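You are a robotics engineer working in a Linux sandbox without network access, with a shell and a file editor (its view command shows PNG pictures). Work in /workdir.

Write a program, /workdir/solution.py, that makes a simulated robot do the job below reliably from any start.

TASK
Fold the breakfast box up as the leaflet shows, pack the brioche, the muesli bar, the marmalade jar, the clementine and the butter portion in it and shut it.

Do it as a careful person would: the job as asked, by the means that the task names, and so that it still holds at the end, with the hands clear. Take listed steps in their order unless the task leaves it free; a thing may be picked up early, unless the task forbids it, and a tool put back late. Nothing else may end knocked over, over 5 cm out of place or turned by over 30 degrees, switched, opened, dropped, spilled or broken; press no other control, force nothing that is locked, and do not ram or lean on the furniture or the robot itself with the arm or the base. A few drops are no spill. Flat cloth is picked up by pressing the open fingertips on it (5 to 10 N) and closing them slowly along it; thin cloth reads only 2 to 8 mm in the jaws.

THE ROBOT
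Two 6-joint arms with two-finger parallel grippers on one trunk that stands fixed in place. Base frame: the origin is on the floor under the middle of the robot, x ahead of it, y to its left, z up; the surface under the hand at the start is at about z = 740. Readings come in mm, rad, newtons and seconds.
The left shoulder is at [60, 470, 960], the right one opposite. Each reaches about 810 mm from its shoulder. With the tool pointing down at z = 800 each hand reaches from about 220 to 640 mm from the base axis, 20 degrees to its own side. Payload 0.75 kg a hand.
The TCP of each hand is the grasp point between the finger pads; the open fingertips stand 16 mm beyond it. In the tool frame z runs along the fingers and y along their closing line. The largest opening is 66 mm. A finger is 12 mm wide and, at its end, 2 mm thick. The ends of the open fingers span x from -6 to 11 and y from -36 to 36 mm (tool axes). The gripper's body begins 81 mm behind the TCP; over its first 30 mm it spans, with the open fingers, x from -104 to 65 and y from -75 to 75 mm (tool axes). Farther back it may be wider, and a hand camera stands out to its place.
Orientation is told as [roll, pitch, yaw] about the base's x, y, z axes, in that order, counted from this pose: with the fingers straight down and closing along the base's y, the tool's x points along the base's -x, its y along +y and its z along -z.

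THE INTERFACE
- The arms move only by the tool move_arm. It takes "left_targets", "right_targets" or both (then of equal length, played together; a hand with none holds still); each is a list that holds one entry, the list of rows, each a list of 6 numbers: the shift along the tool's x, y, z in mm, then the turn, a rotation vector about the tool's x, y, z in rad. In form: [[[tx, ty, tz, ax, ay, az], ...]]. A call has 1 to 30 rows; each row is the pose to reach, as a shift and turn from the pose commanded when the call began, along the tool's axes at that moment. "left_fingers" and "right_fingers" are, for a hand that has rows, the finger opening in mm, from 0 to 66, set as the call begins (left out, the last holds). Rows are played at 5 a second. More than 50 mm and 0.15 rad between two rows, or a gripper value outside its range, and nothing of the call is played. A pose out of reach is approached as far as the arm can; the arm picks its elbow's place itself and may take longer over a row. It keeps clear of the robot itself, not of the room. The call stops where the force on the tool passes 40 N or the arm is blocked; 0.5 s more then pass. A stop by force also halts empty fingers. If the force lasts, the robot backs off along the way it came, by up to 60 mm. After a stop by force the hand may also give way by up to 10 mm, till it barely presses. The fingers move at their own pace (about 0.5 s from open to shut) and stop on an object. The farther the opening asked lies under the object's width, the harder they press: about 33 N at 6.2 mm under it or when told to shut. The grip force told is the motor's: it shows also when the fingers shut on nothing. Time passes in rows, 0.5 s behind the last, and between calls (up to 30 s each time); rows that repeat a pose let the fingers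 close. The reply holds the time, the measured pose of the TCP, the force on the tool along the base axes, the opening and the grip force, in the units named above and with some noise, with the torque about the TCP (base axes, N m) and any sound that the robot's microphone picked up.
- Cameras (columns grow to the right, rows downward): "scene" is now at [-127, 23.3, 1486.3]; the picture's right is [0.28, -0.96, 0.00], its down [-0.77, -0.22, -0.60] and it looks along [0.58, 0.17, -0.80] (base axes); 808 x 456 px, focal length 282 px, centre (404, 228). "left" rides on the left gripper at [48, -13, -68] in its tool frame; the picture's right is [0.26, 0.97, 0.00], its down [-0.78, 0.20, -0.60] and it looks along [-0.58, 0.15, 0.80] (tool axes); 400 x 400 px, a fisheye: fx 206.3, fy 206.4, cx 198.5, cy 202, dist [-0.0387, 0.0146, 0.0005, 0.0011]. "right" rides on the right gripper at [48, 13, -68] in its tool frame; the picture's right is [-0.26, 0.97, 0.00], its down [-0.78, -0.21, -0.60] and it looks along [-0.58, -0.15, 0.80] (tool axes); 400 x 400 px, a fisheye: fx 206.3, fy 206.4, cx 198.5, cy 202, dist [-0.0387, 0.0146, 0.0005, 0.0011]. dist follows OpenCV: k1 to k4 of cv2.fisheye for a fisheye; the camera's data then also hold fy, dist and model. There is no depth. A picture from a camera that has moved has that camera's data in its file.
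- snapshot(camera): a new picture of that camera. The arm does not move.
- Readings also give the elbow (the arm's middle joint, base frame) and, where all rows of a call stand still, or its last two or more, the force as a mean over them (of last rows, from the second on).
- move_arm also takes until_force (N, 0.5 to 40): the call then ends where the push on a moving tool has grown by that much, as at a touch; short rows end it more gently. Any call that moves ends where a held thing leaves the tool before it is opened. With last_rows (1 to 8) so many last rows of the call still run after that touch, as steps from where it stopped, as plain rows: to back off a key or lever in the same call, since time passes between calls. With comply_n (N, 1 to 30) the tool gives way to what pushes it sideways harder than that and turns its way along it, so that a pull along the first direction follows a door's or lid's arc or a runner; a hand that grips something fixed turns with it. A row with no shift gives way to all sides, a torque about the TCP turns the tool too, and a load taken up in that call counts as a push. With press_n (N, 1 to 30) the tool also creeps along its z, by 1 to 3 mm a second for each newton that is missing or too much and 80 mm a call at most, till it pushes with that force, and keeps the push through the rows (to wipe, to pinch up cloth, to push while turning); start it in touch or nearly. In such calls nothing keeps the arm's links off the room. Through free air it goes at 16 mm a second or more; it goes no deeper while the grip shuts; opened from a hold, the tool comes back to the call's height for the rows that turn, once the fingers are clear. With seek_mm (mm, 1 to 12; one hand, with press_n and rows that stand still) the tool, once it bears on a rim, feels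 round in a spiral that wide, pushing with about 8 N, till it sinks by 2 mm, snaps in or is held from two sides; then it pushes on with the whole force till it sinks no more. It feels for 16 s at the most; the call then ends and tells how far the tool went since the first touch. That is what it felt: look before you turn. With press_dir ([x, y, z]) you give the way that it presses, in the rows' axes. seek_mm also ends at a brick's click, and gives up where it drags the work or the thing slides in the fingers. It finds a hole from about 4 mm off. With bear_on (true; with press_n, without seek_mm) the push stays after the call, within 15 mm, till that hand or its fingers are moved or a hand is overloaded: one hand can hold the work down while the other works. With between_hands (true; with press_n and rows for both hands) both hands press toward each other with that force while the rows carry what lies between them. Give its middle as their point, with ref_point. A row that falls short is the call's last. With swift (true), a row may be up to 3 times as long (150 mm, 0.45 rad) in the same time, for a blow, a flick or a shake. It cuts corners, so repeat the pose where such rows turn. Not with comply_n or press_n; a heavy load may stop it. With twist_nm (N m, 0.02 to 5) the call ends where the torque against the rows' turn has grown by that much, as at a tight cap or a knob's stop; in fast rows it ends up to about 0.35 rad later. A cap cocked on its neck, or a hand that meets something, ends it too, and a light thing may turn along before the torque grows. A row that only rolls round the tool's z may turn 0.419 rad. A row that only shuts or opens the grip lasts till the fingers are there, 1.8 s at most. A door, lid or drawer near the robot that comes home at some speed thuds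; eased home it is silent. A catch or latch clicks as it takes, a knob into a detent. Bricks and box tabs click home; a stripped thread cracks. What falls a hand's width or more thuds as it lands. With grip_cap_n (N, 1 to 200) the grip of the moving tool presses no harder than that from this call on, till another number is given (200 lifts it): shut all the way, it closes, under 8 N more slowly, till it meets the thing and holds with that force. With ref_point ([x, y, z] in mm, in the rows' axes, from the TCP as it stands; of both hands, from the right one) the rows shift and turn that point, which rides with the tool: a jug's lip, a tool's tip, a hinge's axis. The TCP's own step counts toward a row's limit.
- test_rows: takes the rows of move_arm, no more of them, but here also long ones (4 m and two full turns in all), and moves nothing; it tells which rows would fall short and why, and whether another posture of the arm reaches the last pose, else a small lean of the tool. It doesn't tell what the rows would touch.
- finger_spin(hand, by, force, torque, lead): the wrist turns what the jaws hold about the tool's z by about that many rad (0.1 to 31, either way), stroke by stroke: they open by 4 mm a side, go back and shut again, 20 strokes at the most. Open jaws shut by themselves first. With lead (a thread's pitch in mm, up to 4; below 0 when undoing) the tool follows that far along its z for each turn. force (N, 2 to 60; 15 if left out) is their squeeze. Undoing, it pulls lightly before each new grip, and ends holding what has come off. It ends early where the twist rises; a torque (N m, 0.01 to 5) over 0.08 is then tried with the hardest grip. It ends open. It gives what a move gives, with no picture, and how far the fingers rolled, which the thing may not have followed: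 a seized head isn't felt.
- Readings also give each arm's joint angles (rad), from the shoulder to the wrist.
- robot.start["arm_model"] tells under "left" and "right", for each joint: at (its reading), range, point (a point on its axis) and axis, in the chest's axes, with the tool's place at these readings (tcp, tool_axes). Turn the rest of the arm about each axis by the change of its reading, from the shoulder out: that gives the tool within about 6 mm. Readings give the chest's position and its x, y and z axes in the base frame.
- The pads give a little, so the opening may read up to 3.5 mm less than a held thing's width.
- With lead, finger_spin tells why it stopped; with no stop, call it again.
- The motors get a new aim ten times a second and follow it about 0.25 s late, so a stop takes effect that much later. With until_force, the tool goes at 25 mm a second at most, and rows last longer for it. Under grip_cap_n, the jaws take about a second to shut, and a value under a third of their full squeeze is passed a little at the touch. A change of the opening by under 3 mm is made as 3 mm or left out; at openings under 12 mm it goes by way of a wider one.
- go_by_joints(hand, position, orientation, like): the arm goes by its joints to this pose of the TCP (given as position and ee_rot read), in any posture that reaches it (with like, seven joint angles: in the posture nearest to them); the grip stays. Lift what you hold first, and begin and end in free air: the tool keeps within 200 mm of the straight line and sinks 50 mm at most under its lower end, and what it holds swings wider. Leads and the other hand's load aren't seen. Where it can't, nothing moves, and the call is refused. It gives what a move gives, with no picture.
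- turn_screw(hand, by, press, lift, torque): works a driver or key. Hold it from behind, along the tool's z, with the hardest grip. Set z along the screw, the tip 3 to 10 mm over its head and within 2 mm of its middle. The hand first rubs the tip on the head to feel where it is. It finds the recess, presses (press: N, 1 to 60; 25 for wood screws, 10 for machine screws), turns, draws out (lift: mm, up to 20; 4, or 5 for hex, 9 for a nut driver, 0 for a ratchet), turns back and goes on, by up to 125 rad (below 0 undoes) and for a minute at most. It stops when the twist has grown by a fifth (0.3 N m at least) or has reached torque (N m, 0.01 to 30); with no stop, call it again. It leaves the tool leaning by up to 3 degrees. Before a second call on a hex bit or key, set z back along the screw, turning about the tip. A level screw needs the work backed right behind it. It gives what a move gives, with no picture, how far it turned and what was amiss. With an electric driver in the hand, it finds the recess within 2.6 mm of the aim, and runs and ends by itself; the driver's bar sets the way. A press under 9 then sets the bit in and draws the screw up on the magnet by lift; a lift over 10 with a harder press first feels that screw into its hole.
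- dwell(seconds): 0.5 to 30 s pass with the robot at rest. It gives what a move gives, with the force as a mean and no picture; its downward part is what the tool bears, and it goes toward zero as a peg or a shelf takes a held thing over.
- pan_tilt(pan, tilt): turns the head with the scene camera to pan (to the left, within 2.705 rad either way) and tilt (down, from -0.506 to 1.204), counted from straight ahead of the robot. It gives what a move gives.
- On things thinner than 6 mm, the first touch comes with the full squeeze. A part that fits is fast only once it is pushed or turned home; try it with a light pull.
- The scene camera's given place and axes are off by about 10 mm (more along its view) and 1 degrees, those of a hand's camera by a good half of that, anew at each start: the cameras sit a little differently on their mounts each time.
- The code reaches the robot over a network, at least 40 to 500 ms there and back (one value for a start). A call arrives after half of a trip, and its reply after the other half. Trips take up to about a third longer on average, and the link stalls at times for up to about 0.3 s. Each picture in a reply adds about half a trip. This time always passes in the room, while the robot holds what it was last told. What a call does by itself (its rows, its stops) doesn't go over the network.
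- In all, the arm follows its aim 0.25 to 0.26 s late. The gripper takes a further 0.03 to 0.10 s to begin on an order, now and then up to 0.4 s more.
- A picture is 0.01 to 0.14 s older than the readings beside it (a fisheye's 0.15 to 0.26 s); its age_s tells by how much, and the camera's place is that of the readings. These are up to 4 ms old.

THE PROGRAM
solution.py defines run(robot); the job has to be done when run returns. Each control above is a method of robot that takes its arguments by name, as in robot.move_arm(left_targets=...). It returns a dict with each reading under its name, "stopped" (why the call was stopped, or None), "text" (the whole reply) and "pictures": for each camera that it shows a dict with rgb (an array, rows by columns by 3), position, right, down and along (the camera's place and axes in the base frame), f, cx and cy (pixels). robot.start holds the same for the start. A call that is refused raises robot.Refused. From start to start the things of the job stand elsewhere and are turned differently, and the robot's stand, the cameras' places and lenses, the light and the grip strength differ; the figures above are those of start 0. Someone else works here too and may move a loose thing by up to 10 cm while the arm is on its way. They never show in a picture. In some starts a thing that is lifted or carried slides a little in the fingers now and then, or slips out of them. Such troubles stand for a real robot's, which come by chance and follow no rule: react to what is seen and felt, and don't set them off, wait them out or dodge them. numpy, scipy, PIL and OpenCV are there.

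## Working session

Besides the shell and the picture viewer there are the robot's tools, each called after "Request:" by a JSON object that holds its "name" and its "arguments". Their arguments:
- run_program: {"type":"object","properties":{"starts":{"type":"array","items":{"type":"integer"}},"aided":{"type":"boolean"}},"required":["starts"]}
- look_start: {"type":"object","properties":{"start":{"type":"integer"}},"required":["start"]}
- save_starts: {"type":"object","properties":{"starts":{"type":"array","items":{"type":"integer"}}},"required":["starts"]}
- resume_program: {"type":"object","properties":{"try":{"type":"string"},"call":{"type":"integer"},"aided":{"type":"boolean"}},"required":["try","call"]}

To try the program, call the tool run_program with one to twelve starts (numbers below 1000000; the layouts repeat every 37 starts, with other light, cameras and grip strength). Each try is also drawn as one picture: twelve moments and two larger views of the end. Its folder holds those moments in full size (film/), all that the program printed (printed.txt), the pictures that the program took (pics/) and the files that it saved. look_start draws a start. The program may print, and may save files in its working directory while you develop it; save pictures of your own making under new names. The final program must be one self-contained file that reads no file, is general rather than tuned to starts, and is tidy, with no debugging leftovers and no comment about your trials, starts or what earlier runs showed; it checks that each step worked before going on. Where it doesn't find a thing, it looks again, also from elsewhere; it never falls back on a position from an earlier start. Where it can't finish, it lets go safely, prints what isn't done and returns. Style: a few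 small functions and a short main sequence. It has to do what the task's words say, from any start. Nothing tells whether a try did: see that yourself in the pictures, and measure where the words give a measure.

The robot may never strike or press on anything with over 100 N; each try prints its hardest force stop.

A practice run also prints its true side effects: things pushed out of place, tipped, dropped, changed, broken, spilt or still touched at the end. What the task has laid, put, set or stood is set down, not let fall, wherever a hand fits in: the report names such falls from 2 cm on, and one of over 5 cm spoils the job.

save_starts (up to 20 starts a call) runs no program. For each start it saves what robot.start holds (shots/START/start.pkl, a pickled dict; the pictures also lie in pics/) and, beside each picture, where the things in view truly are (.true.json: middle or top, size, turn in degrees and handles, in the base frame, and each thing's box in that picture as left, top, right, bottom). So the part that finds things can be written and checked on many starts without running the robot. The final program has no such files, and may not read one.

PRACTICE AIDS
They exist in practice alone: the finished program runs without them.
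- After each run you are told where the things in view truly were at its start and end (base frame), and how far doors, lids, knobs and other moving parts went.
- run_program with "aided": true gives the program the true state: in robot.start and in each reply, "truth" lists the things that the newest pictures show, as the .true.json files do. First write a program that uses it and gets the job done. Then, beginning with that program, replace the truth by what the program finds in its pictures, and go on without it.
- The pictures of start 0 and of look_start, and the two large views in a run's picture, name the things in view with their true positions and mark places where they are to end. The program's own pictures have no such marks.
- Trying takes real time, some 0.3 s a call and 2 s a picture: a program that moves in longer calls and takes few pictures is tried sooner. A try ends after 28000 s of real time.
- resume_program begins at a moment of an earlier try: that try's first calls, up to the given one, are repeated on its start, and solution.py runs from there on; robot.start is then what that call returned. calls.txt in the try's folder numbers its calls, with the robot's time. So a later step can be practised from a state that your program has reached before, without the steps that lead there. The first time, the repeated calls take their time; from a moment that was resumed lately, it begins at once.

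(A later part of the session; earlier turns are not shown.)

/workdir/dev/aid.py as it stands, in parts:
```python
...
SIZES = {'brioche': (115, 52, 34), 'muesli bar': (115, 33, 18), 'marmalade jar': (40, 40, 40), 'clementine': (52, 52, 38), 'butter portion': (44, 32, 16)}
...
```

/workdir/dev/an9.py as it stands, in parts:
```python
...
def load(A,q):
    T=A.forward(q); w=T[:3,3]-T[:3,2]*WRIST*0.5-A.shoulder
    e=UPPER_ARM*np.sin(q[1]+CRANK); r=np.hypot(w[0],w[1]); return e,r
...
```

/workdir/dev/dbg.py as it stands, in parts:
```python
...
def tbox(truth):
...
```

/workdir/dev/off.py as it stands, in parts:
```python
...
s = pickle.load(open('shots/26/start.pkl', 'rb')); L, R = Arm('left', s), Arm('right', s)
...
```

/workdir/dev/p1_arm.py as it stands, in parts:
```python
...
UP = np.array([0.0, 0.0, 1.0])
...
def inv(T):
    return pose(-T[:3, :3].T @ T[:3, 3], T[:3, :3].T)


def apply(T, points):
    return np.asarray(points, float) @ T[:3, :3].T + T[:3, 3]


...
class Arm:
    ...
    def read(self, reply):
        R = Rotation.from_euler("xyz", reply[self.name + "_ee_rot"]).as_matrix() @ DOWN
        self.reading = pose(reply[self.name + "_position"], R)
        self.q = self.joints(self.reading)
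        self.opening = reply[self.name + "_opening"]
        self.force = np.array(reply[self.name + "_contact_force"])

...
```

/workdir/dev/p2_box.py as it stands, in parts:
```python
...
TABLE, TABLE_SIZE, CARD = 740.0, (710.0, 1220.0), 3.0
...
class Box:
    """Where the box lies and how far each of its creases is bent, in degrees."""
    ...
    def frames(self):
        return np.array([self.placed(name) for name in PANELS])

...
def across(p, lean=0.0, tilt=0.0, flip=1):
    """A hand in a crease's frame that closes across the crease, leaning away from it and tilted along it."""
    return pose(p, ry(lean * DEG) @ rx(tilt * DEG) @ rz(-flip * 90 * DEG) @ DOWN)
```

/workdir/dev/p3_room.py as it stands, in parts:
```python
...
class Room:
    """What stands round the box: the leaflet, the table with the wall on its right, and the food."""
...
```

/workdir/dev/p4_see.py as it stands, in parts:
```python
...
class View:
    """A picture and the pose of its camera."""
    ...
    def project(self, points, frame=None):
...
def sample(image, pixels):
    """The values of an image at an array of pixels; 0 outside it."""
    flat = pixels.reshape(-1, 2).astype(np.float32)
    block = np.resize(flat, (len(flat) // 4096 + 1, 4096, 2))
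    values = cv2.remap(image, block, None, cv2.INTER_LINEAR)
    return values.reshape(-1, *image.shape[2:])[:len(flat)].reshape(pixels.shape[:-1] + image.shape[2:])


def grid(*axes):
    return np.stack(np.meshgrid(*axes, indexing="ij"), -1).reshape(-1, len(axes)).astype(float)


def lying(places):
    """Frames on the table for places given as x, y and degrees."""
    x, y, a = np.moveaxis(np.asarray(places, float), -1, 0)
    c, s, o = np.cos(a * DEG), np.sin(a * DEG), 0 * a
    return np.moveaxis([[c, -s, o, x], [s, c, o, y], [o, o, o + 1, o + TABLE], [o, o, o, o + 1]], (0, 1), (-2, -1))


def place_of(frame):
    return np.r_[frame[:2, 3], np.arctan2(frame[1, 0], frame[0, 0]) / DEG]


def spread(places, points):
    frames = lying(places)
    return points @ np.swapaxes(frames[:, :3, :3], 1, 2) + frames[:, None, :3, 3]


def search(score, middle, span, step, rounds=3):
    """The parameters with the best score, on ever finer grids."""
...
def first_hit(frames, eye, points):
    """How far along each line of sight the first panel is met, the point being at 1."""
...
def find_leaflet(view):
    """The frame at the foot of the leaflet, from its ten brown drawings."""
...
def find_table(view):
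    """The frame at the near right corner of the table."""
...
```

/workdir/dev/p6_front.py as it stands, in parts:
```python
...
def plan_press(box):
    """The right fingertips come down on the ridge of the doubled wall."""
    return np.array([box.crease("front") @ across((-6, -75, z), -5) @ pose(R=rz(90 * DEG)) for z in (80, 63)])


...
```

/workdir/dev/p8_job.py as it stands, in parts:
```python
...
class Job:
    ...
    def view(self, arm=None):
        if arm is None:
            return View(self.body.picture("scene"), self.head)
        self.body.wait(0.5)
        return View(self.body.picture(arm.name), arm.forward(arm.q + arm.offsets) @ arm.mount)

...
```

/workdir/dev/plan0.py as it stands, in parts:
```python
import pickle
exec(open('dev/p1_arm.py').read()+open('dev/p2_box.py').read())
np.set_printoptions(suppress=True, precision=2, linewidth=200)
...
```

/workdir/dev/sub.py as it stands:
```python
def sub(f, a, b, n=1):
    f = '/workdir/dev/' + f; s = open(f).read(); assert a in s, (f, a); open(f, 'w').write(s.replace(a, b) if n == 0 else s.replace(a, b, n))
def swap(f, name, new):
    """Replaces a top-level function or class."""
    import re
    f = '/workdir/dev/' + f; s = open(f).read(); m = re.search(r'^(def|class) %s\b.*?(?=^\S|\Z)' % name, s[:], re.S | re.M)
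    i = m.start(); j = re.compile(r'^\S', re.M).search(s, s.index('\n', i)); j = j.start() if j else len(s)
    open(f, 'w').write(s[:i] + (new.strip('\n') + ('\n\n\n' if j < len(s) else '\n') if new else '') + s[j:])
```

```bash
cd /workdir && ./last 1
```

```text
05:40:19
runs/101_start7
== fold_front 247 t=573
frame [ 440. -161.  -27.] foot 1.0 [1.1, 0.9, 1.3, 3.5] 0s
  look 252 box[439, -157, 742] -27 t0 nearBE=87 near=82 nearFE=87 farBE=87 far=79 
0 out [16. 96.] in [16. 96.] o0 e [ 1.  0. -3.] F [-2.2 -0.8 -3. ] box [2. 3.] f77 t7 i6 fnan fFE86 n86 nFE88
62 out [26. 49.] in [-31.  73.] o62 e [ 7. -2. -1.] F [ -6.5 -10.1 -19.8] box [ 3. 10.] f91 t35 i41 fnan fFE97 n85 nFE108
50 out [16. 49.] in [-33.  57.] o50 e [ 5. -5.  7.] F [-2.5 -3.  -8.9] box [4. 7.] f91 t24 i85 fnan fFE93 n85 nFE98
40 out [ 1. 44.] in [-40.  45.] o40 e [-9. -2.  9.] F [ -0.7  -3.7 -10.6] box [3. 7.] f91 t25 i99 fnan fFE92 n85 nFE94
28 out [ 1. 41.] in [-30.  39.] o31 e [-7. -2. 10.] F [ -1.3  -4.5 -11.8] box [4. 7.] f90 t29 i110 fnan fFE91 n85 nFE91
full out [ 1. 40.] in [-16.  40.] o17 e [ 4. -5. 16.] F [-2.5 -4.1 -9.5] box [ 5. 10.] f90 t41 i119 fnan fFE90 n86 nFE90
full out [ 0. 36.] in [-8. 36.] o8 e [-0. -5. 12.] F [ -2.3  -4.6 -13. ] box [ 5. 10.] f90 t57 i122 fnan fFE90 n88 nFE90
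full out [ 0. 36.] in [-7. 36.] o8 e [-4. -4. 12.] F [ -2.2  -5.5 -13.4] box [5. 8.] f90 t58 i121 fnan fFE90 n88 nFE90
full out [ 1. 36.] in [-7. 36.] o8 e [-4. -3. 12.] F [ -2.2  -5.6 -13.8] box [5. 8.] f90 t59 i121 fnan fFE90 n88 nFE90
  look 273 box[443, -163, 742] -28 t0 nearFE=90 top=59 inner=120 front=90 farFE=90 near=88 far=88  ERR [ 0.1 -1.3  0.2] {'top': (90, 59), 'inner': (90, 120)}
soft out [ 1. 36.] in [-8. 36.] o9 e [-4. -3. 12.] F [-1.5 -4.  -5.9] box [-1. -0.] f90 t59 i119 f88 fFE90 n88 nFE90
bear 8 e[-1 -1  0] F[-10  -8  16] o10 box[443, -163, 744] -28 t1 
bear 17 e[-1 -2  0] F[-10  -8  23] o10 box[443, -162, 742] -28 t0 
bear 22 e[-1 -2 -1] F[ 2  3 27] o10 box[443, -162, 742] -28 t0 top=64 inner=116 
bear 27 e[-2 -2 -1] F[ 1  1 30] o10 box[443, -162, 742] -28 t0 top=70 inner=110 
bear 30 e[-2 -3 -2] F[-6 -3 30] o10 box[443, -162, 741] -28 t0 top=80 inner=101  heard: click, click
borne out [-11.  61.] in [-11.  61.] o10 e [-4.  0. -2.] F [  2.9  -1.2 -36.1] box [-2. -1.] f90 t80 i101 f89 fFE90 n89 nFE90 heard: click, click
o13 out [ 2. 36.] in [-11.  36.] o13 e [-4. -4. 12.] F [-0.9 -2.5 -4.2] box [-2. -1.] f90 t89 i91 f89 fFE90 n89 nFE90
out out [11. 90.] in [-14.  90.] o24 e [-1.  2. -4.] F [ 0.  -0.5  0.5] box [-2. -1.] f90 t91 i90 f89 fFE90 n89 nFE90
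bear 8 e[ 0 -2 -1] F[-10  -6   0] o10 box[443, -162, 742] -28 t0 top=90 inner=89 
bear 23 e[-1 -4 -3] F[-6 -5 23] o10 box[443, -162, 741] -28 t0 
bear 30 e[-1 -4 -4] F[-8 -5 29] o10 box[443, -162, 741] -28 t0 
bear 33 e[-1 -4 -4] F[ 2  2 31] o10 box[443, -162, 741] -28 t0 
bear 34 e[-1 -4 -4] F[-6 -4 31] o10 box[443, -162, 741] -28 t0 top=92 far=90 near=90 
gone out [-12.  59.] in [-12.  59.] o10 e [-4. -1. -4.] F [  0.7   0.  -33.4] box [-2. -1.] f90 t94 i86 f90 fFE90 n90 nFE90
  look 292 box[443, -162, 742] -28 t0 inner=86  ERR [-0.3 -2.1 -0.1] {'inner': (90, 86)}
== raise_back 292 t=675
frame [ 425. -120.    0.] foot 0.9 [1.7, 1.3, 0.8, 0.9, 3.1, 2.5] 0s
  look 297 box[443, -162, 742] -28 t0  ERR [-0.3 -1.1 -0.1] {'inner': (90, 86)}
  look 304 box[422, -118, 742] 0 t0 inner=88 
frame [ 425. -120.   -0.] foot 0.9 [1.7, 1.3, 0.8, 0.9, 3.0, 2.5] 0s
  look 309 box[422, -118, 742] 0 t0 
tipped e[3 1 2] F[-7 -4 19] o9 box[423, -224, 838] 0 t88 back=88 farBE=90 
  look 318 box[420, -119, 741] -1 t0 top=87 inner=92 farBE=86 
== fold_lid_edges 318 t=745
  look 324 box[420, -119, 741] -1 t0 back=32 
  look 332 box[420, -119, 741] -1 t0  ERR [-2.6  0.1  0.6] {'inner': (90, 93)}
over e[ 2 -3 -4] F[2 0 0] o6 box[419, -119, 744] -1 t1 farW=149 flap=-25 lid=-10 
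  look 342 box[425, -113, 741] -2 t0 flap=-2 farW=89 lid=-1  ERR [-1.9 -2.7 -0. ] {'inner': (90, 93)}
  look 347 box[425, -113, 741] -2 t0  ERR [-0.6 -2.1 -0.1] {'inner': (90, 93)}
over e[-5  1 -2] F[-5 -3  3] o6 box[424, -112, 741] -2 t0 nearW=148 flap=-19 lid=-10 
  look 357 box[425, -112, 741] -2 t0 flap=-6 nearW=88  ERR [-1.4 -1.  -0.1] {'inner': (90, 93), 'flap': (0, -6)}
  look 362 box[425, -112, 741] -2 t0 lid=-4  ERR [-0.9 -1.9 -0.2] {'inner': (90, 93), 'lid': (0, -4), 'flap': (0, -6)}
over e[ 1 -1 -2] F[-3 -3  1] o2 box[425, -112, 741] -2 t0 flap=134 lid=-0 
  look 371 box[425, -112, 741] -2 t0 flap=79  ERR [ 0.6 -1.3 -0.1] {'inner': (90, 93)}
== end 373 t=891
```

```bash
cd /workdir && ls shots/3 shots/3/pics && cat > /tmp/a.py <<'EOF'
import glob
N = dict(zip(SIZES, 'BMJCU')); ALL = {}
for n in range(37):
    T = {}
    for f in glob.glob(f'shots/{n}/pics/*.true.json') + glob.glob(f'shots/{n}/*.true.json'):
        d = json.load(open(f)); d = d['things'] if isinstance(d, dict) else d
        T.update({t['name']: t for t in d})
    ALL[n] = T; o = ''
    for k in SIZES:
        if k in T:
            c = np.array(T[k]['centre']); o += ' %s(%d,%d) %d/%d' % (N[k], c[0], c[1], np.hypot(c[0] - 60, c[1] - 470), np.hypot(c[0] - 60, c[1] + 470))
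    print(n, o)
pickle.dump(ALL, open('dev/all.pkl', 'wb'))
print(ALL[3]['brioche'], *[{tuple(ALL[n][k]['size']) for n in ALL if k in ALL[n]} for k in SIZES])
EOF
python dev/off.py /tmp/a.py
```

```text
shots/3:
pics
start.pkl

shots/3/pics:
000_left.json
000_left.png
000_left.true.json
000_right.json
000_right.png
000_right.true.json
000_scene.json
000_scene.png
000_scene.true.json
0  B(341,111) 455/645 M(425,137) 494/708 J(556,177) 576/815 C(549,100) 613/751 U(258,223) 316/720
1  B(305,127) 421/645 M(440,258) 435/821 J(509,284) 486/877 C(574,181) 589/829 U(498,153) 540/761
2  B(429,167) 477/736 M(643,125) 677/833 J(527,84) 605/724 C(575,-78) 752/647 U(275,125) 406/632
3  B(413,128) 491/694 M(468,-38) 651/594 J(576,115) 626/780 C(365,-37) 591/529 U(580,-35) 724/677
4  B(332,200) 383/723 M(428,296) 407/849 J(603,285) 573/929 C(690,212) 680/928 U(554,146) 590/789
5  B(384,14) 559/582 M(463,160) 508/747 J(603,-69) 765/675 C(302,114) 430/632 U(510,-24) 668/633
6  B(345,165) 417/696 M(577,59) 660/739 J(452,134) 516/720 C(310,18) 516/548 U(452,12) 602/621
7  B(386,236) 401/777 M(514,193) 531/803 J(598,91) 658/777 C(305,34) 500/560 U(303,155) 397/670
8  B(323,23) 518/558 M(467,167) 507/755 J(573,77) 646/749 C(511,-9) 657/644 U(294,124) 417/638
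9  B(566,-22) 705/675 M(305,159) 395/675 J(427,38) 566/626 C(290,43) 485/562 U(413,117) 499/684
10  B(520,138) 567/762 M(335,146) 424/674 J(547,-38) 703/650 C(412,190) 449/748 U(246,107) 407/606
11  B(334,310) 317/826 M(325,193) 383/713 J(458,267) 446/837 C(586,126) 628/794 U(232,42) 461/540
12  B(386,334) 353/867 M(596,299) 562/937 J(608,126) 647/809 C(518,130) 570/754 U(489,202) 505/797
13  B(333,143) 425/671 M(447,148) 503/729 J(568,164) 593/812 C(578,85) 645/759 U(249,5) 501/511
14  B(333,151) 419/678 M(450,67) 560/663 J(569,118) 618/777 C(539,-74) 724/621 U(334,17) 529/558
15  B(377,76) 505/631 M(452,243) 452/813 J(551,125) 600/771 C(481,157) 524/755 U(280,189) 356/694
16  B(305,179) 380/693 M(596,196) 601/854 J(399,350) 359/887 C(500,303) 470/889 U(490,191) 512/788
17  B(480,138) 535/738 M(288,126) 412/638 J(543,260) 526/875 C(375,284) 365/817 U(581,125) 624/790
18  B(322,50) 495/582 M(396,57) 532/625 J(471,135) 530/731 C(621,-82) 787/682 U(365,205) 404/740
19  B(490,267) 475/853 M(566,85) 635/751 J(583,169) 603/825 C(623,247) 605/911 U(439,167) 485/741
20  B(324,71) 478/601 M(622,163) 640/846 J(561,-19) 700/674 C(443,70) 553/662 U(349,205) 392/734
21  B(589,277) 563/915 M(377,296) 361/829 J(437,172) 480/744 C(598,182) 610/845 U(511,112) 575/736
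22  B(354,172) 418/706 M(451,-13) 621/601 J(580,3) 698/702 C(472,167) 511/758 U(221,26) 472/521
23  B(585,60) 666/746 M(499,195) 518/796 J(380,283) 370/818 C(608,209) 606/872 U(249,243) 295/737
24  B(273,241) 312/742 M(464,245) 462/821 J(608,202) 610/867 C(612,114) 656/803 U(543,386) 490/982
25  B(342,240) 363/763 M(370,100) 482/648 J(591,244) 577/889 C(520,116) 580/744 U(505,250) 496/846
26  B(413,219) 433/774 M(411,337) 375/880 J(664,177) 671/885 C(554,393) 499/994 U(271,197) 345/699
27  B(430,244) 433/804 M(661,137) 687/854 J(343,110) 457/645 C(560,228) 555/858 U(452,152) 504/735
28  B(304,268) 316/777 M(440,236) 446/801 J(461,119) 532/712 C(536,92) 607/736 U(527,223) 528/835
29  B(317,50) 492/580 M(415,135) 488/701 J(489,151) 534/754 C(597,176) 612/840 U(271,152) 381/656
30  B(318,40) 501/571 M(444,91) 539/679 J(627,123) 664/820 C(531,-10) 672/658 U(407,-8) 590/577
31  B(455,224) 465/798 M(647,191) 649/884 J(519,369) 469/956 C(317,364) 278/872 U(259,217) 321/715
32  B(309,101) 445/622 M(481,190) 505/782 J(630,215) 624/891 C(588,85) 653/766 U(279,12) 507/529
33  B(311,176) 386/693 M(549,118) 602/764 J(570,228) 564/864 C(396,250) 401/794 U(497,183) 522/785
34  B(568,87) 636/753 M(575,221) 572/861 J(357,248) 370/777 C(537,323) 499/925 U(310,177) 385/693
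35  B(327,107) 450/635 M(444,116) 522/700 J(604,47) 689/750 C(466,262) 456/837 U(243,132) 384/629
36  B(343,-73) 612/487 M(612,-90) 786/670 J(545,87) 617/738 C(475,-1) 627/626 U(685,-175) 898/691
{'name': 'brioche', 'centre': [413.0, 128.0, 757.0], 'size': [115.0, 52.0, 34.0], 'yaw': 63.0, 'tilt': 0, 'foot_top_z': [740.0, 774.0], 'box': [196, 113, 257, 174]} {(115.0, 52.0, 34.0)} {(115.0, 33.0, 18.0)} {(40.0, 40.0, 40.0)} {(52.0, 51.0, 38.0)} {(44.0, 32.0, 16.0)}
```

```bash
cd /workdir && python - <<'EOF'
exec(open('dev/sub.py').read())
sub('p6_front.py', "across((-6, -75, z), -5)", "across((-4, -75, z), -3)")
EOF
cat > /tmp/a.py <<'EOF'
rows = []
for k in SIZES:
    c = []
    for n in range(37):
        for cam in ('left', 'right'):
            d = json.load(open(f'shots/{n}/pics/000_{cam}.true.json')); d = d['things'] if isinstance(d, dict) else d
            for t in d:
                if t['name'] == k:
                    l, u, r, b = t['box']; 
                    if l > 5 and u > 5 and r < 395 and b < 395: c.append(((r - l) * (b - u), n, cam, (l + r) // 2, (u + b) // 2))
    c.sort(reverse=True); ims = []; sc = []
    for _, n, cam, x, y in c[:8]:
        w = 100 if SIZES[k][0] > 100 else 60
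        ims.append(cv2.resize(cv2.getRectSubPix(cv2.imread(f'shots/{n}/pics/000_{cam}.png'), (w, w), (x, y)), (180, 180), interpolation=cv2.INTER_CUBIC))
    rows.append(np.hstack(ims))
cv2.imwrite('/tmp/o.png', np.vstack(rows))
EOF
python dev/off.py /tmp/a.py
```

```text
Traceback (most recent call last):
  File "/workdir/dev/off.py", line 21, in <module>
    exec(open(sys.argv[1]).read()) if len(sys.argv) > 1 else exec(sys.stdin.read())
    ~~~~^^^^^^^^^^^^^^^^^^^^^^^^^^
  File "<string>", line 9, in <module>
KeyError: 'box'
```

View /tmp/o.png

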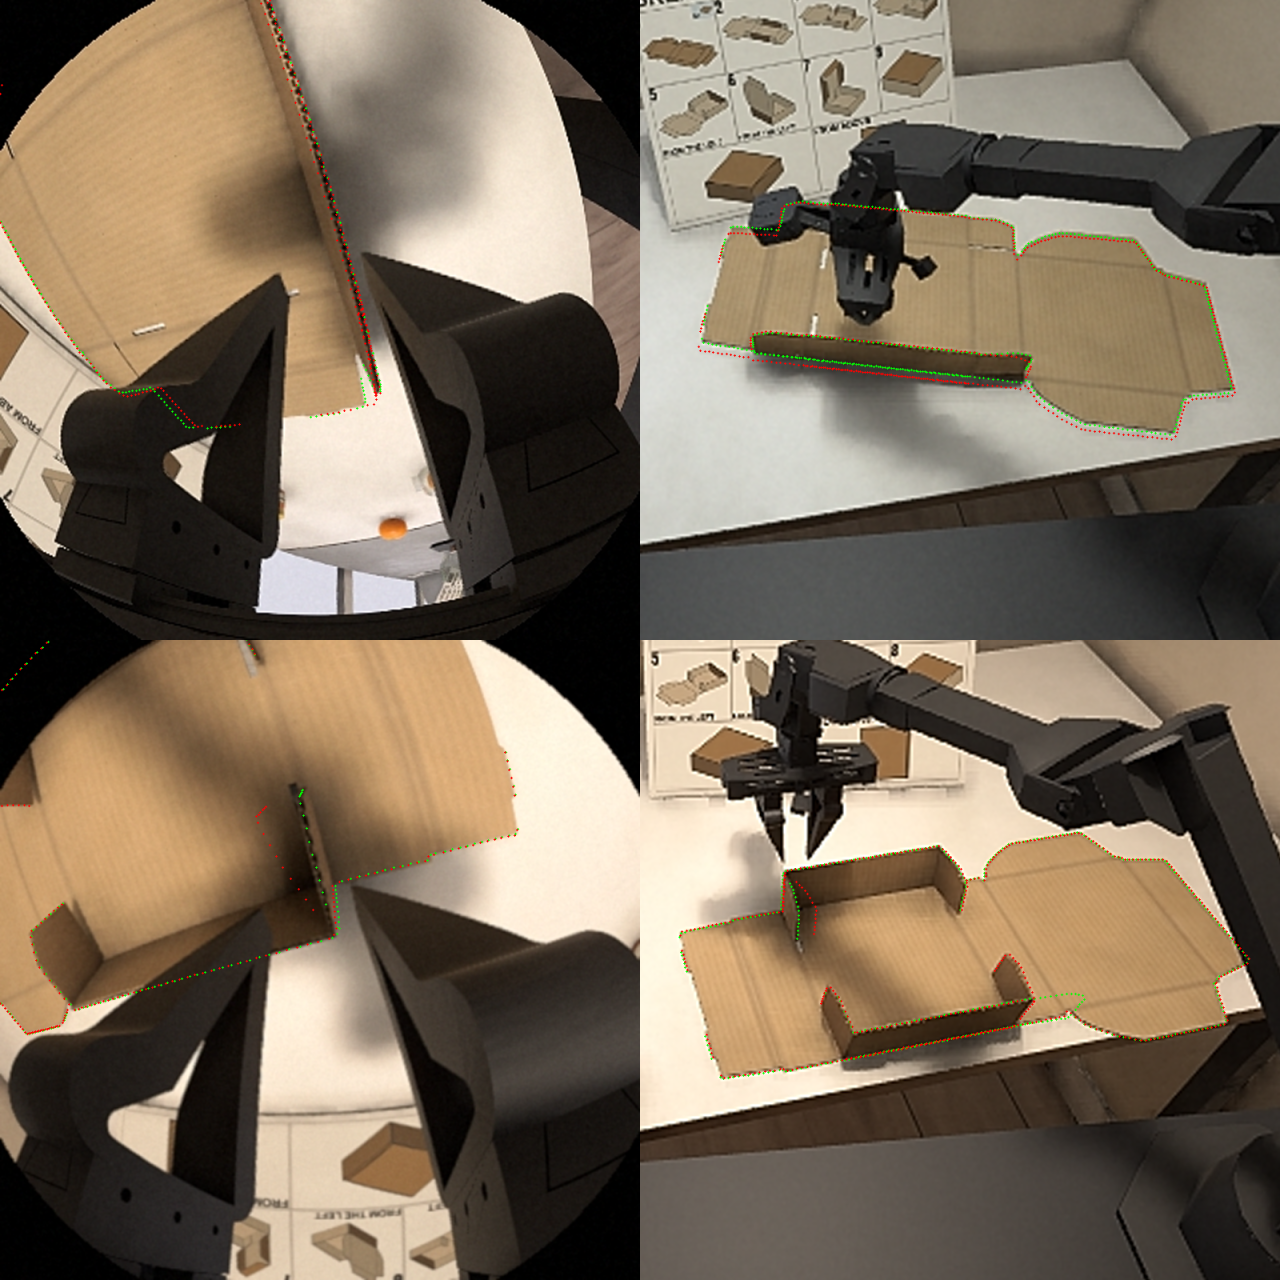

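```bash
cd /workdir && sed -i "s/if t\['name'\] == k:/if t['name'] == k and 'box' in t:/" /tmp/a.py && python dev/off.py /tmp/a.py && echo ok
```

```text
ok
```

View /tmp/o.png

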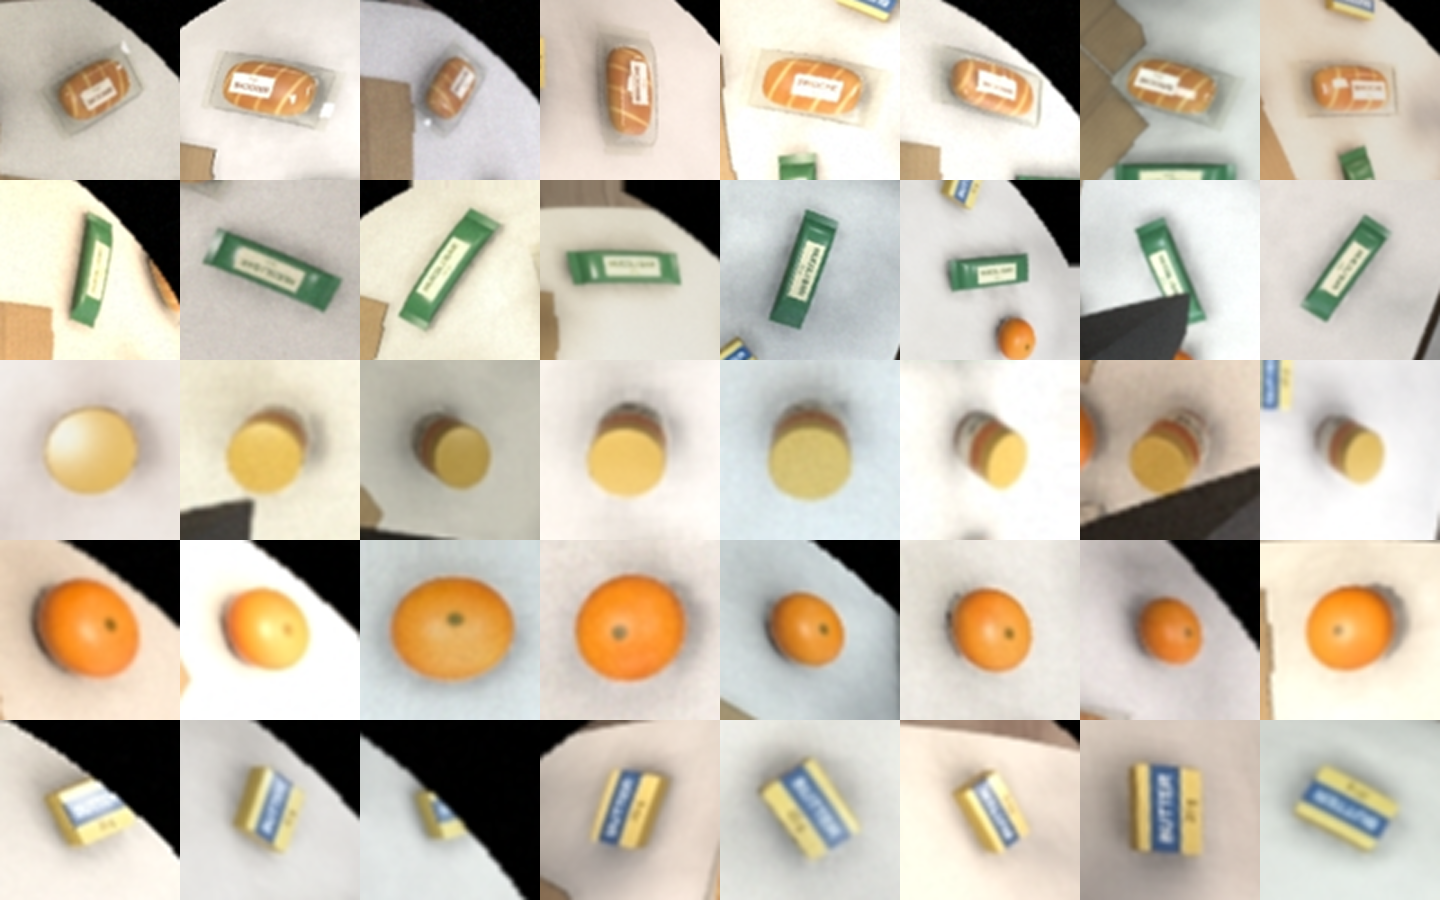

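```bash
cd /workdir && cat > /tmp/a.py <<'EOF'
import matplotlib; matplotlib.use('Agg'); import matplotlib.pyplot as plt
EOF
python /tmp/a.py; cat > /tmp/a.py <<'EOF'
def truths(n, cam):
    d = json.load(open(f'shots/{n}/pics/000_{cam}.true.json')); return {t['name']: t for t in (d['things'] if isinstance(d, dict) else d)}
ims = []; crops = {k: [] for k in SIZES}
for cams in (('scene',), ('left', 'right')):
    H = {k: np.full((280, 280, 3), 255, np.uint8) for k in SIZES}
    for n in range(37):
        s = pickle.load(open(f'shots/{n}/start.pkl', 'rb'))
        for cam in cams:
            v = View(s['pictures'][cam]); T = truths(n, cam)
            tone = sample(v.tone, v.project(grid(range(300, 700, 20), range(0, 400, 20), [740]))); tone = tone[tone.min(1) > 4.4]
            if len(tone) < 10: continue
            w = np.median(tone, 0)
            for k in SIZES:
                if 'box' in T.get(k, {}):
                    l, u, r, b = T[k]['box']; c = (v.tone[u:b, l:r] - w).reshape(-1, 3); rgb = v.rgb[u:b, l:r].reshape(-1, 3)
                    x = np.clip(140 + (c[:, 0] - c[:, 1]) * 120, 0, 279).astype(int); y = np.clip(190 - (c[:, 1] - c[:, 2]) * 120, 0, 279).astype(int)
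                    np.subtract.at(Hf := np.zeros((280, 280)), (y, x), -1); H[k] = np.clip(H[k] - (cv2.GaussianBlur(Hf, (0, 0), 1.2) * 25000 / max(len(x), 100))[..., None].round(), 0, 255).astype(np.uint8)
                    if cam == 'scene': crops[k].append(cv2.resize(cv2.getRectSubPix(np.asarray(v.lens['rgb']), (50, 50), ((l + r) / 2, (u + b) / 2)), (100, 100), interpolation=cv2.INTER_CUBIC))
    for h in H.values():
        for i in range(-2, 4): h[190 - 60 * i if 0 <= 190 - 60 * i < 280 else 0, ::3] = (255, 0, 0); h[::3, (140 + 60 * i) % 280 * (i < 3)] = (255, 0, 0)
    ims.append(np.hstack(list(H.values())))
for k in ('brioche', 'marmalade jar', 'clementine', 'butter portion'):
    c = sorted(crops[k], key=np.mean); ims.append(np.hstack(c[:3] + c[8:26:3] + c[-5:]))
cv2.imwrite('/tmp/o.png', np.vstack(ims)[..., ::-1])
EOF
python dev/off.py /tmp/a.py && echo ok
```

```text
okTraceback (most recent call last):
  File "/tmp/a.py", line 1, in <module>
    import matplotlib; matplotlib.use('Agg'); import matplotlib.pyplot as plt
    ^^^^^^^^^^^^^^^^^
ModuleNotFoundError: No module named 'matplotlib'
```

View /tmp/o.png

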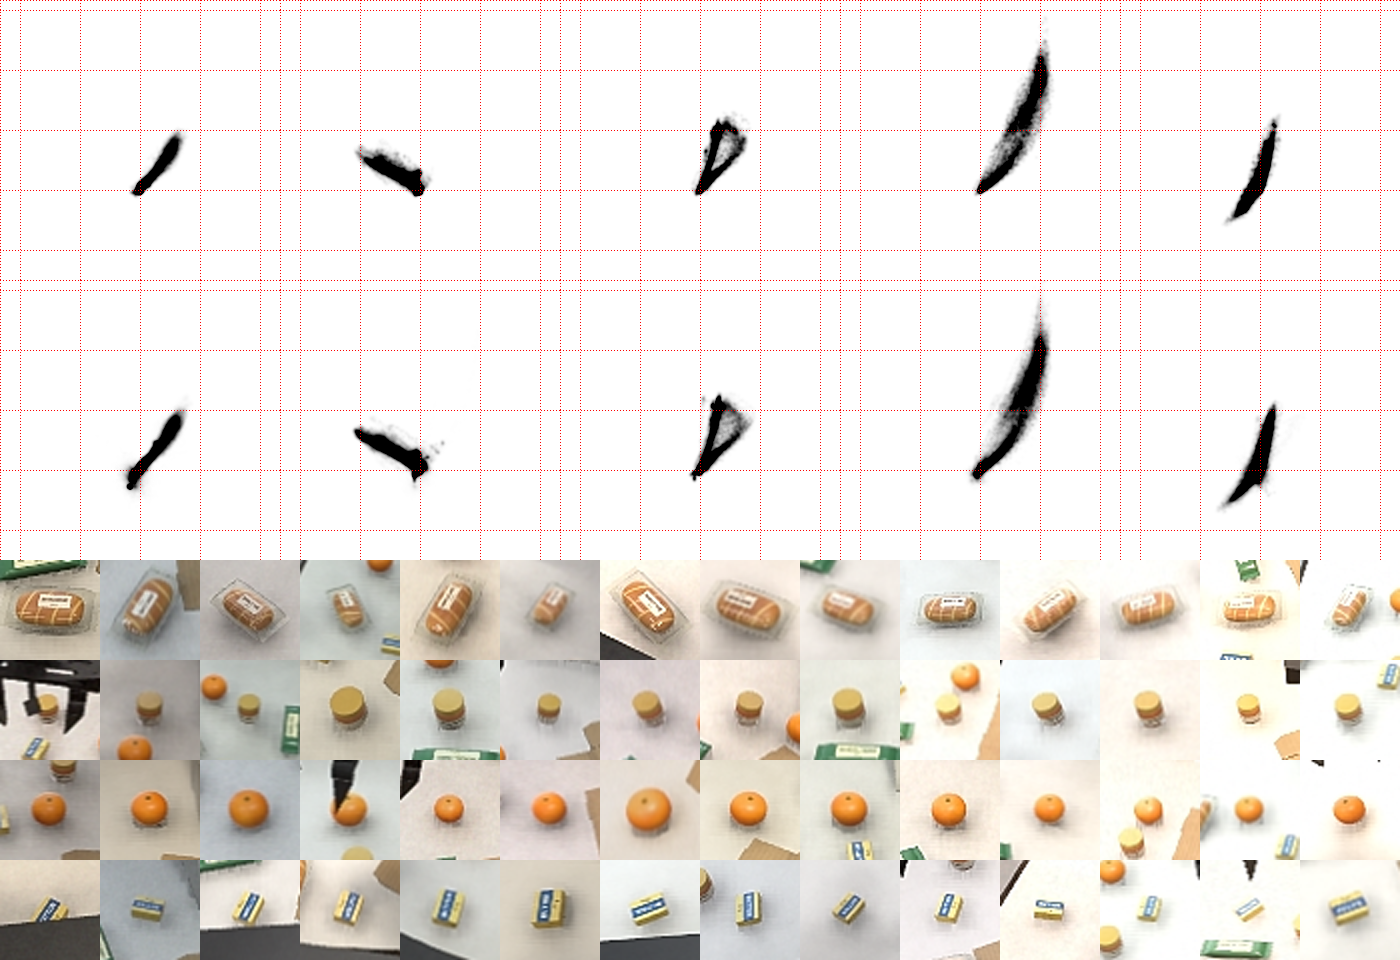

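```bash
cd /workdir && cat > dev/p2b_food.py <<'EOF'


# ---------------------------------------------------------------- the food
# A colour is log(red / green) + i log(green / blue), with the table taken as grey.

CRUST, GREEN, GOLD, ORANGE, YELLOW, BLUE = 0.28 + 0.42j, -0.4 + 0.28j, 0.15 + 0.52j, 0.46 + 0.82j, 0.08 + 0.38j, -0.17 - 0.15j


def slab_gap(points, length, width, height, corner):
    """How far points lie outside a slab with round corners; negative inside it."""
    q = np.abs(points[..., :2]) - (length / 2 - corner, width / 2 - corner)
    return np.maximum(np.linalg.norm(np.maximum(q, 0), axis=-1) + np.minimum(q.max(-1), 0) - corner, points[..., 2] - height)


class Food:
    """A thing to pack: its slab, its place in the box, how it is gripped, and its coloured patches (slab, colours)."""

    def __init__(self, name, slab, slot, grip_height, squeeze, *patches):
        self.name, self.slab, self.slot, self.patches = name, slab, slot, patches
        self.grip_height, self.squeeze, self.round = grip_height, squeeze, slab[0] == slab[1]
        self.frame, self.packed = None, False

    def gap(self, points):
        return slab_gap(apply(inv(self.frame), points), *self.slab)


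def breakfast():
    return [Food("brioche", (115, 52, 34, 10), (0, -50), 9, 4, ((84, 46, 16, 19), [CRUST])),
            Food("muesli bar", (115, 33, 18, 2), (-25, 48), 4, 5, ((115, 35, 9, 2), [GREEN])),
            Food("marmalade jar", (40, 40, 40, 20), (42, 2), 14, 9, ((39, 39, 38, 19), [GOLD])),
            Food("clementine", (52, 52, 38, 26), (-36, 3), 9, 5, ((52, 52, 19, 26), [ORANGE])),
            Food("butter portion", (44, 32, 16, 2), (61, 48), 4, 4, ((46, 36, 9, 2), [YELLOW, BLUE]), ((44, 15, 15, 2), [BLUE]))]
EOF
cat >> dev/p4_see.py <<'EOF'


def likeness(view, colours):
    """How much each pixel looks like one of these colours, from 0 to 1."""
    table = sample(view.tone, view.project(grid(range(290, 700, 12), range(-200, 400, 12), [TABLE])))
    red, green, blue = np.moveaxis(view.tone - np.median(table[table[:, 2] >= np.percentile(table[:, 2], 90) - 0.25], 0), -1, 0)
    ratios = ((red - green) + 1j * (green - blue))[..., None] / np.array(colours)
    alike = np.interp(np.abs(ratios), (0.3, 0.7, 1.5, 2.6), (0, 1, 1, 0)) * np.exp(-(ratios.imag * np.abs(colours) / 0.11) ** 2)
    return (alike * (ratios.real > 0)).max(-1).astype(np.float32) * (view.rgb.max(-1) > 60)


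def find_food(food, view, vacant, middle, span):
    """The frame at which a food shows best in a vacant part of the table, and how well it does, from 0 to 1."""
    patches = []
    for slab, colours in food.patches:
        points = grid(*(np.linspace(-1, 1, 5 + side // 5) * (side / 2 + 9) for side in slab[:2]), [0])
        weights = np.clip(-slab_gap(points, *slab) / 4, -1, 1)
        patches.append((likeness(view, colours), points + UP * slab[2], weights / weights[weights > 0].sum()))

    def score(places):
        fits = [sample(image, view.project(spread(places, points))) @ weights for image, points, weights in patches]
        return np.mean(fits, 0) * vacant(lying(places)[:, :3, 3])
    place, best = search(score, (*middle, 0), (span, span, 0 if food.round else 90), (13, 13, 20), 4)
    return lying(place), best
EOF
sed -i 's#dev/p2_box.py#dev/p2_box.py dev/p2b_food.py#' mk && ./mk && cat > dev/t_food.py <<'EOF'
ALL = pickle.load(open('dev/all.pkl', 'rb')); S = {}
for n in range(37):
    s = pickle.load(open(f'shots/{n}/start.pkl', 'rb')); v = View(s['pictures']['scene']); T = ALL[n]
    room = Room(find_leaflet(v), find_table(v)); box = Box(tbox(list(T.values())))
    def vacant(p):
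        x, y, _ = apply(inv(room.table), p).T
        return (room.gap(p) > 10) & (x > -20) & (x < TABLE_SIZE[0]) & (y < TABLE_SIZE[1]) & np.isinf(first_hit(box.frames(), v.frame[:3, 3], p))
    o = []; t0 = time.time()
    for f in breakfast():
        F, sc = find_food(f, v, vacant, (480, 100), 390); t = T[f.name]; e = place_of(F) - (*t['centre'][:2], t['yaw']); e[2] = 0 if f.round else (e[2] + 90) % 180 - 90
        F2, sc2 = find_food(f, v, lambda p: vacant(p) & (np.linalg.norm(p - F[:3, 3], axis=1) > f.slab[0] * .8), (480, 100), 390)
        o.append((*e, sc * 100, sc2 * 100))
    o = np.array(o); o[:, :2] -= np.median(o[:, :2], 0)
    print(n, *['%3d%4d%4d %2d/%2d |' % tuple(x.round()) for x in o], '%.1f' % (time.time() - t0), flush=True)
EOF
OMP_NUM_THREADS=1 timeout 560 python dev/off.py dev/t_food.py
```

```text
0  -1   0  -7 46/41 |   0   0   2 48/ 5 |  -1  -1   0 83/34 |   3  -2   0 80/24 |   4   2  -2 61/34 | 3.8
1   4   0  -2 58/39 |   0  -1   1 57/ 0 |  -3  -1   0 91/25 |   0   2   0 78/23 |  -2   4   3 63/36 | 4.0
2  -3  -2   1 58/43 |   0   3  -2 40/ 8 |  -1   1   0 87/32 |   5   0   0 70/23 |   2  -4  -1 63/34 | 3.9
3   0   0   6 55/26 |   0   0   0 56/14 |   0   0   0 90/45 |   2   0   0 62/24 |   3  -1   6 53/35 | 3.9
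4 362  12 -53 62/54 |  -2   2   0 48/11 |   0   0   0 82/19 |   1  -1   0 69/23 |  -6  -1   4 50/33 | 4.1
5   0   0  -3 65/36 |  -2  -1   1 47/11 |  -1   0   0 87/30 |   1   0   0 80/24 |   2   0   2 69/35 | 4.3
6   5   0  -1 53/42 |  -4  -3  -2 41/13 |   0  -2   0 92/33 |   3   4   0 71/20 |  -2   1  -1 60/38 | 4.1
7 412-381 -82 62/58 |   0   3   1 55/12 |   2   0   0 86/48 |  -4   0   0 63/28 |  -4   4  -1 69/35 | 4.4
8   0  -6 -11 48/38 |  -3   0   1 51/ 6 |   2   2   0 87/21 |   7   1   0 78/23 |  -2  -5   4 62/36 | 4.2
9  -2   0  -8 70/28 |  -1   0   1 43/10 |   0   0   0 88/26 |   0  -1   0 74/23 |   1   0   1 61/36 | 4.5
10   5   3   0 53/46 |  -3   0   1 57/11 |   4  -1   0 83/16 |   0   2   0 82/25 |  -3  -2  -1 75/37 | 4.2
11   0  -1   0 60/40 |   2   0   0 51/12 |  -4   0   0 92/19 |  -2   4   0 76/22 |   8   2  -1 78/37 | 4.8
12 273-625 -76 44/39 |   1   1   0 40/ 6 |  -7   0   0 57/26 |   0   0   0 76/16 |  -1   3  -1 55/30 | 4.4
13  -1   0   2 46/43 |   0   0   2 58/ 6 |  -1   5   0 91/25 |   4   6   0 74/24 |   6   0   2 80/37 | 4.8
14   1  -1   0 48/28 |  -2   0   0 53/ 9 |  -3   3   0 67/30 |   2   2   0 55/12 |   0  -1  -1 69/28 | 4.3
15   5   3   1 50/36 |   0  -2   0 40/ 4 |  -4  -1   0 59/27 |  -1   3   0 71/12 |   3   0   1 75/28 | 4.4
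16  -5   0  -2 57/35 |   0  -3  -1 59/ 0 |  -3   1   0 90/53 |   1   2   0 75/21 |   2  -1  -2 65/41 | 4.4
17  -2  -2  -4 68/40 |   2   0   1 52/14 |   0   0   0 91/31 |   2   0   0 74/24 |  -2   1  -1 69/37 | 5.0
18  -1   0   2 61/35 |   1  -2   0 49/ 8 |   0   0   0 91/33 |   4  -1   0 61/25 |  -1   1   0 74/36 | 4.4
19 136 -18 -22 50/53 | -49  -9   4 25/ 7 |  -6   0   0 81/33 |   0   1   0 73/24 | 170   8  19 32/48 | 4.5
20  -5  -2  -1 52/40 |   3   6  -2 50/ 5 |   7   0   0 82/18 |   0   0   0 83/23 |  -8   0   0 67/35 | 4.2
21  24-187  -1 72/ 9 | -87 367  -2 52/ 8 | -276 571   0  0/ 0 |   0 -88   0 15/ 0 |  75   0 -59  8/ 3 | 4.3
22   0  -2   0 56/36 |   1   1   2 53/ 6 |  -4  -2   0 64/17 |  -1   1   0 73/21 |   8   0  -2 57/24 | 4.3
23  27 154  27 56/44 |   0   0   3 32/ 7 |  -5  -6   0 87/25 |   3   5   0 69/20 |  -2  -9   8 53/35 | 4.5
24 350 -36 -43 35/34 |  -3  -2   0 46/ 6 |  -3   0   0 78/42 |   0   1   0 78/22 |   2   3   0 62/32 | 4.2
25   3  -1   3 44/28 |   0   0   0 41/11 |  -4  -3   0 82/32 |  80 127   0 23/ 8 |  -1   0   3 56/34 | 4.5
26   0   9 -17 34/24 |  36   4  -2 46/ 9 | -369  -6   0 10/ 9 | -262-211   0  1/ 0 |  26   0  -2 77/ 4 | 4.2
27  -2   0  -1 56/45 |   4   2   0 46/ 7 |  -6  -3   0 92/38 |   3   4   0 74/21 |   0  -1  -5 62/38 | 4.5
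28   0   0  -9 48/41 |   4   3   2 26/ 6 |  68 -22   0 57/63 |  -1   4   0 58/15 | -40 -95 -25 39/24 | 4.2
29  -2   0  -2 58/46 |   0   0   1 59/11 |   2   2   0 89/18 |   6   1   0 74/21 |   0  -1   0 78/38 | 4.5
30  -6   0   7 63/37 |   0   1   1 53/12 |   5   3   0 85/31 |   4  -2   0 68/21 |  -1  -2   2 69/38 | 3.8
31 303-442 -10 62/45 | -389  42 -68  0/ 0 | -293-169   0 27/ 9 |   2   7   0 80/11 |   0   0   3 74/ 5 | 4.2
32   1   0  -3 46/36 |  -2  -1  -1 48/ 6 |  -5   0   0 75/15 |  50 133   0 20/ 9 |   0   0   1 65/31 | 4.1
33  -1  -3   6 55/32 |   5   0   0 42/ 7 |   0   2   0 91/54 |   0  -2   0 77/23 |   5   2   3 56/36 | 4.2
34 -30 236  81 51/28 |   3   1   0 29/ 6 |   0  -2   0 88/28 |  -1   0   0 75/18 |   2  -3  -1 76/35 | 3.8
35  -4  -1   7 68/49 |   0   0  -2 12/ 4 |   2  -4   0 77/37 |   4   0   0 76/28 |  -1   4  -7 41/41 | 4.2
36  -6  -2   8 51/35 |   2   0   1 35/ 7 |   0   6   0 87/51 |  -2   3   0 74/24 |   7  -2   1 47/38 | 3.8
```

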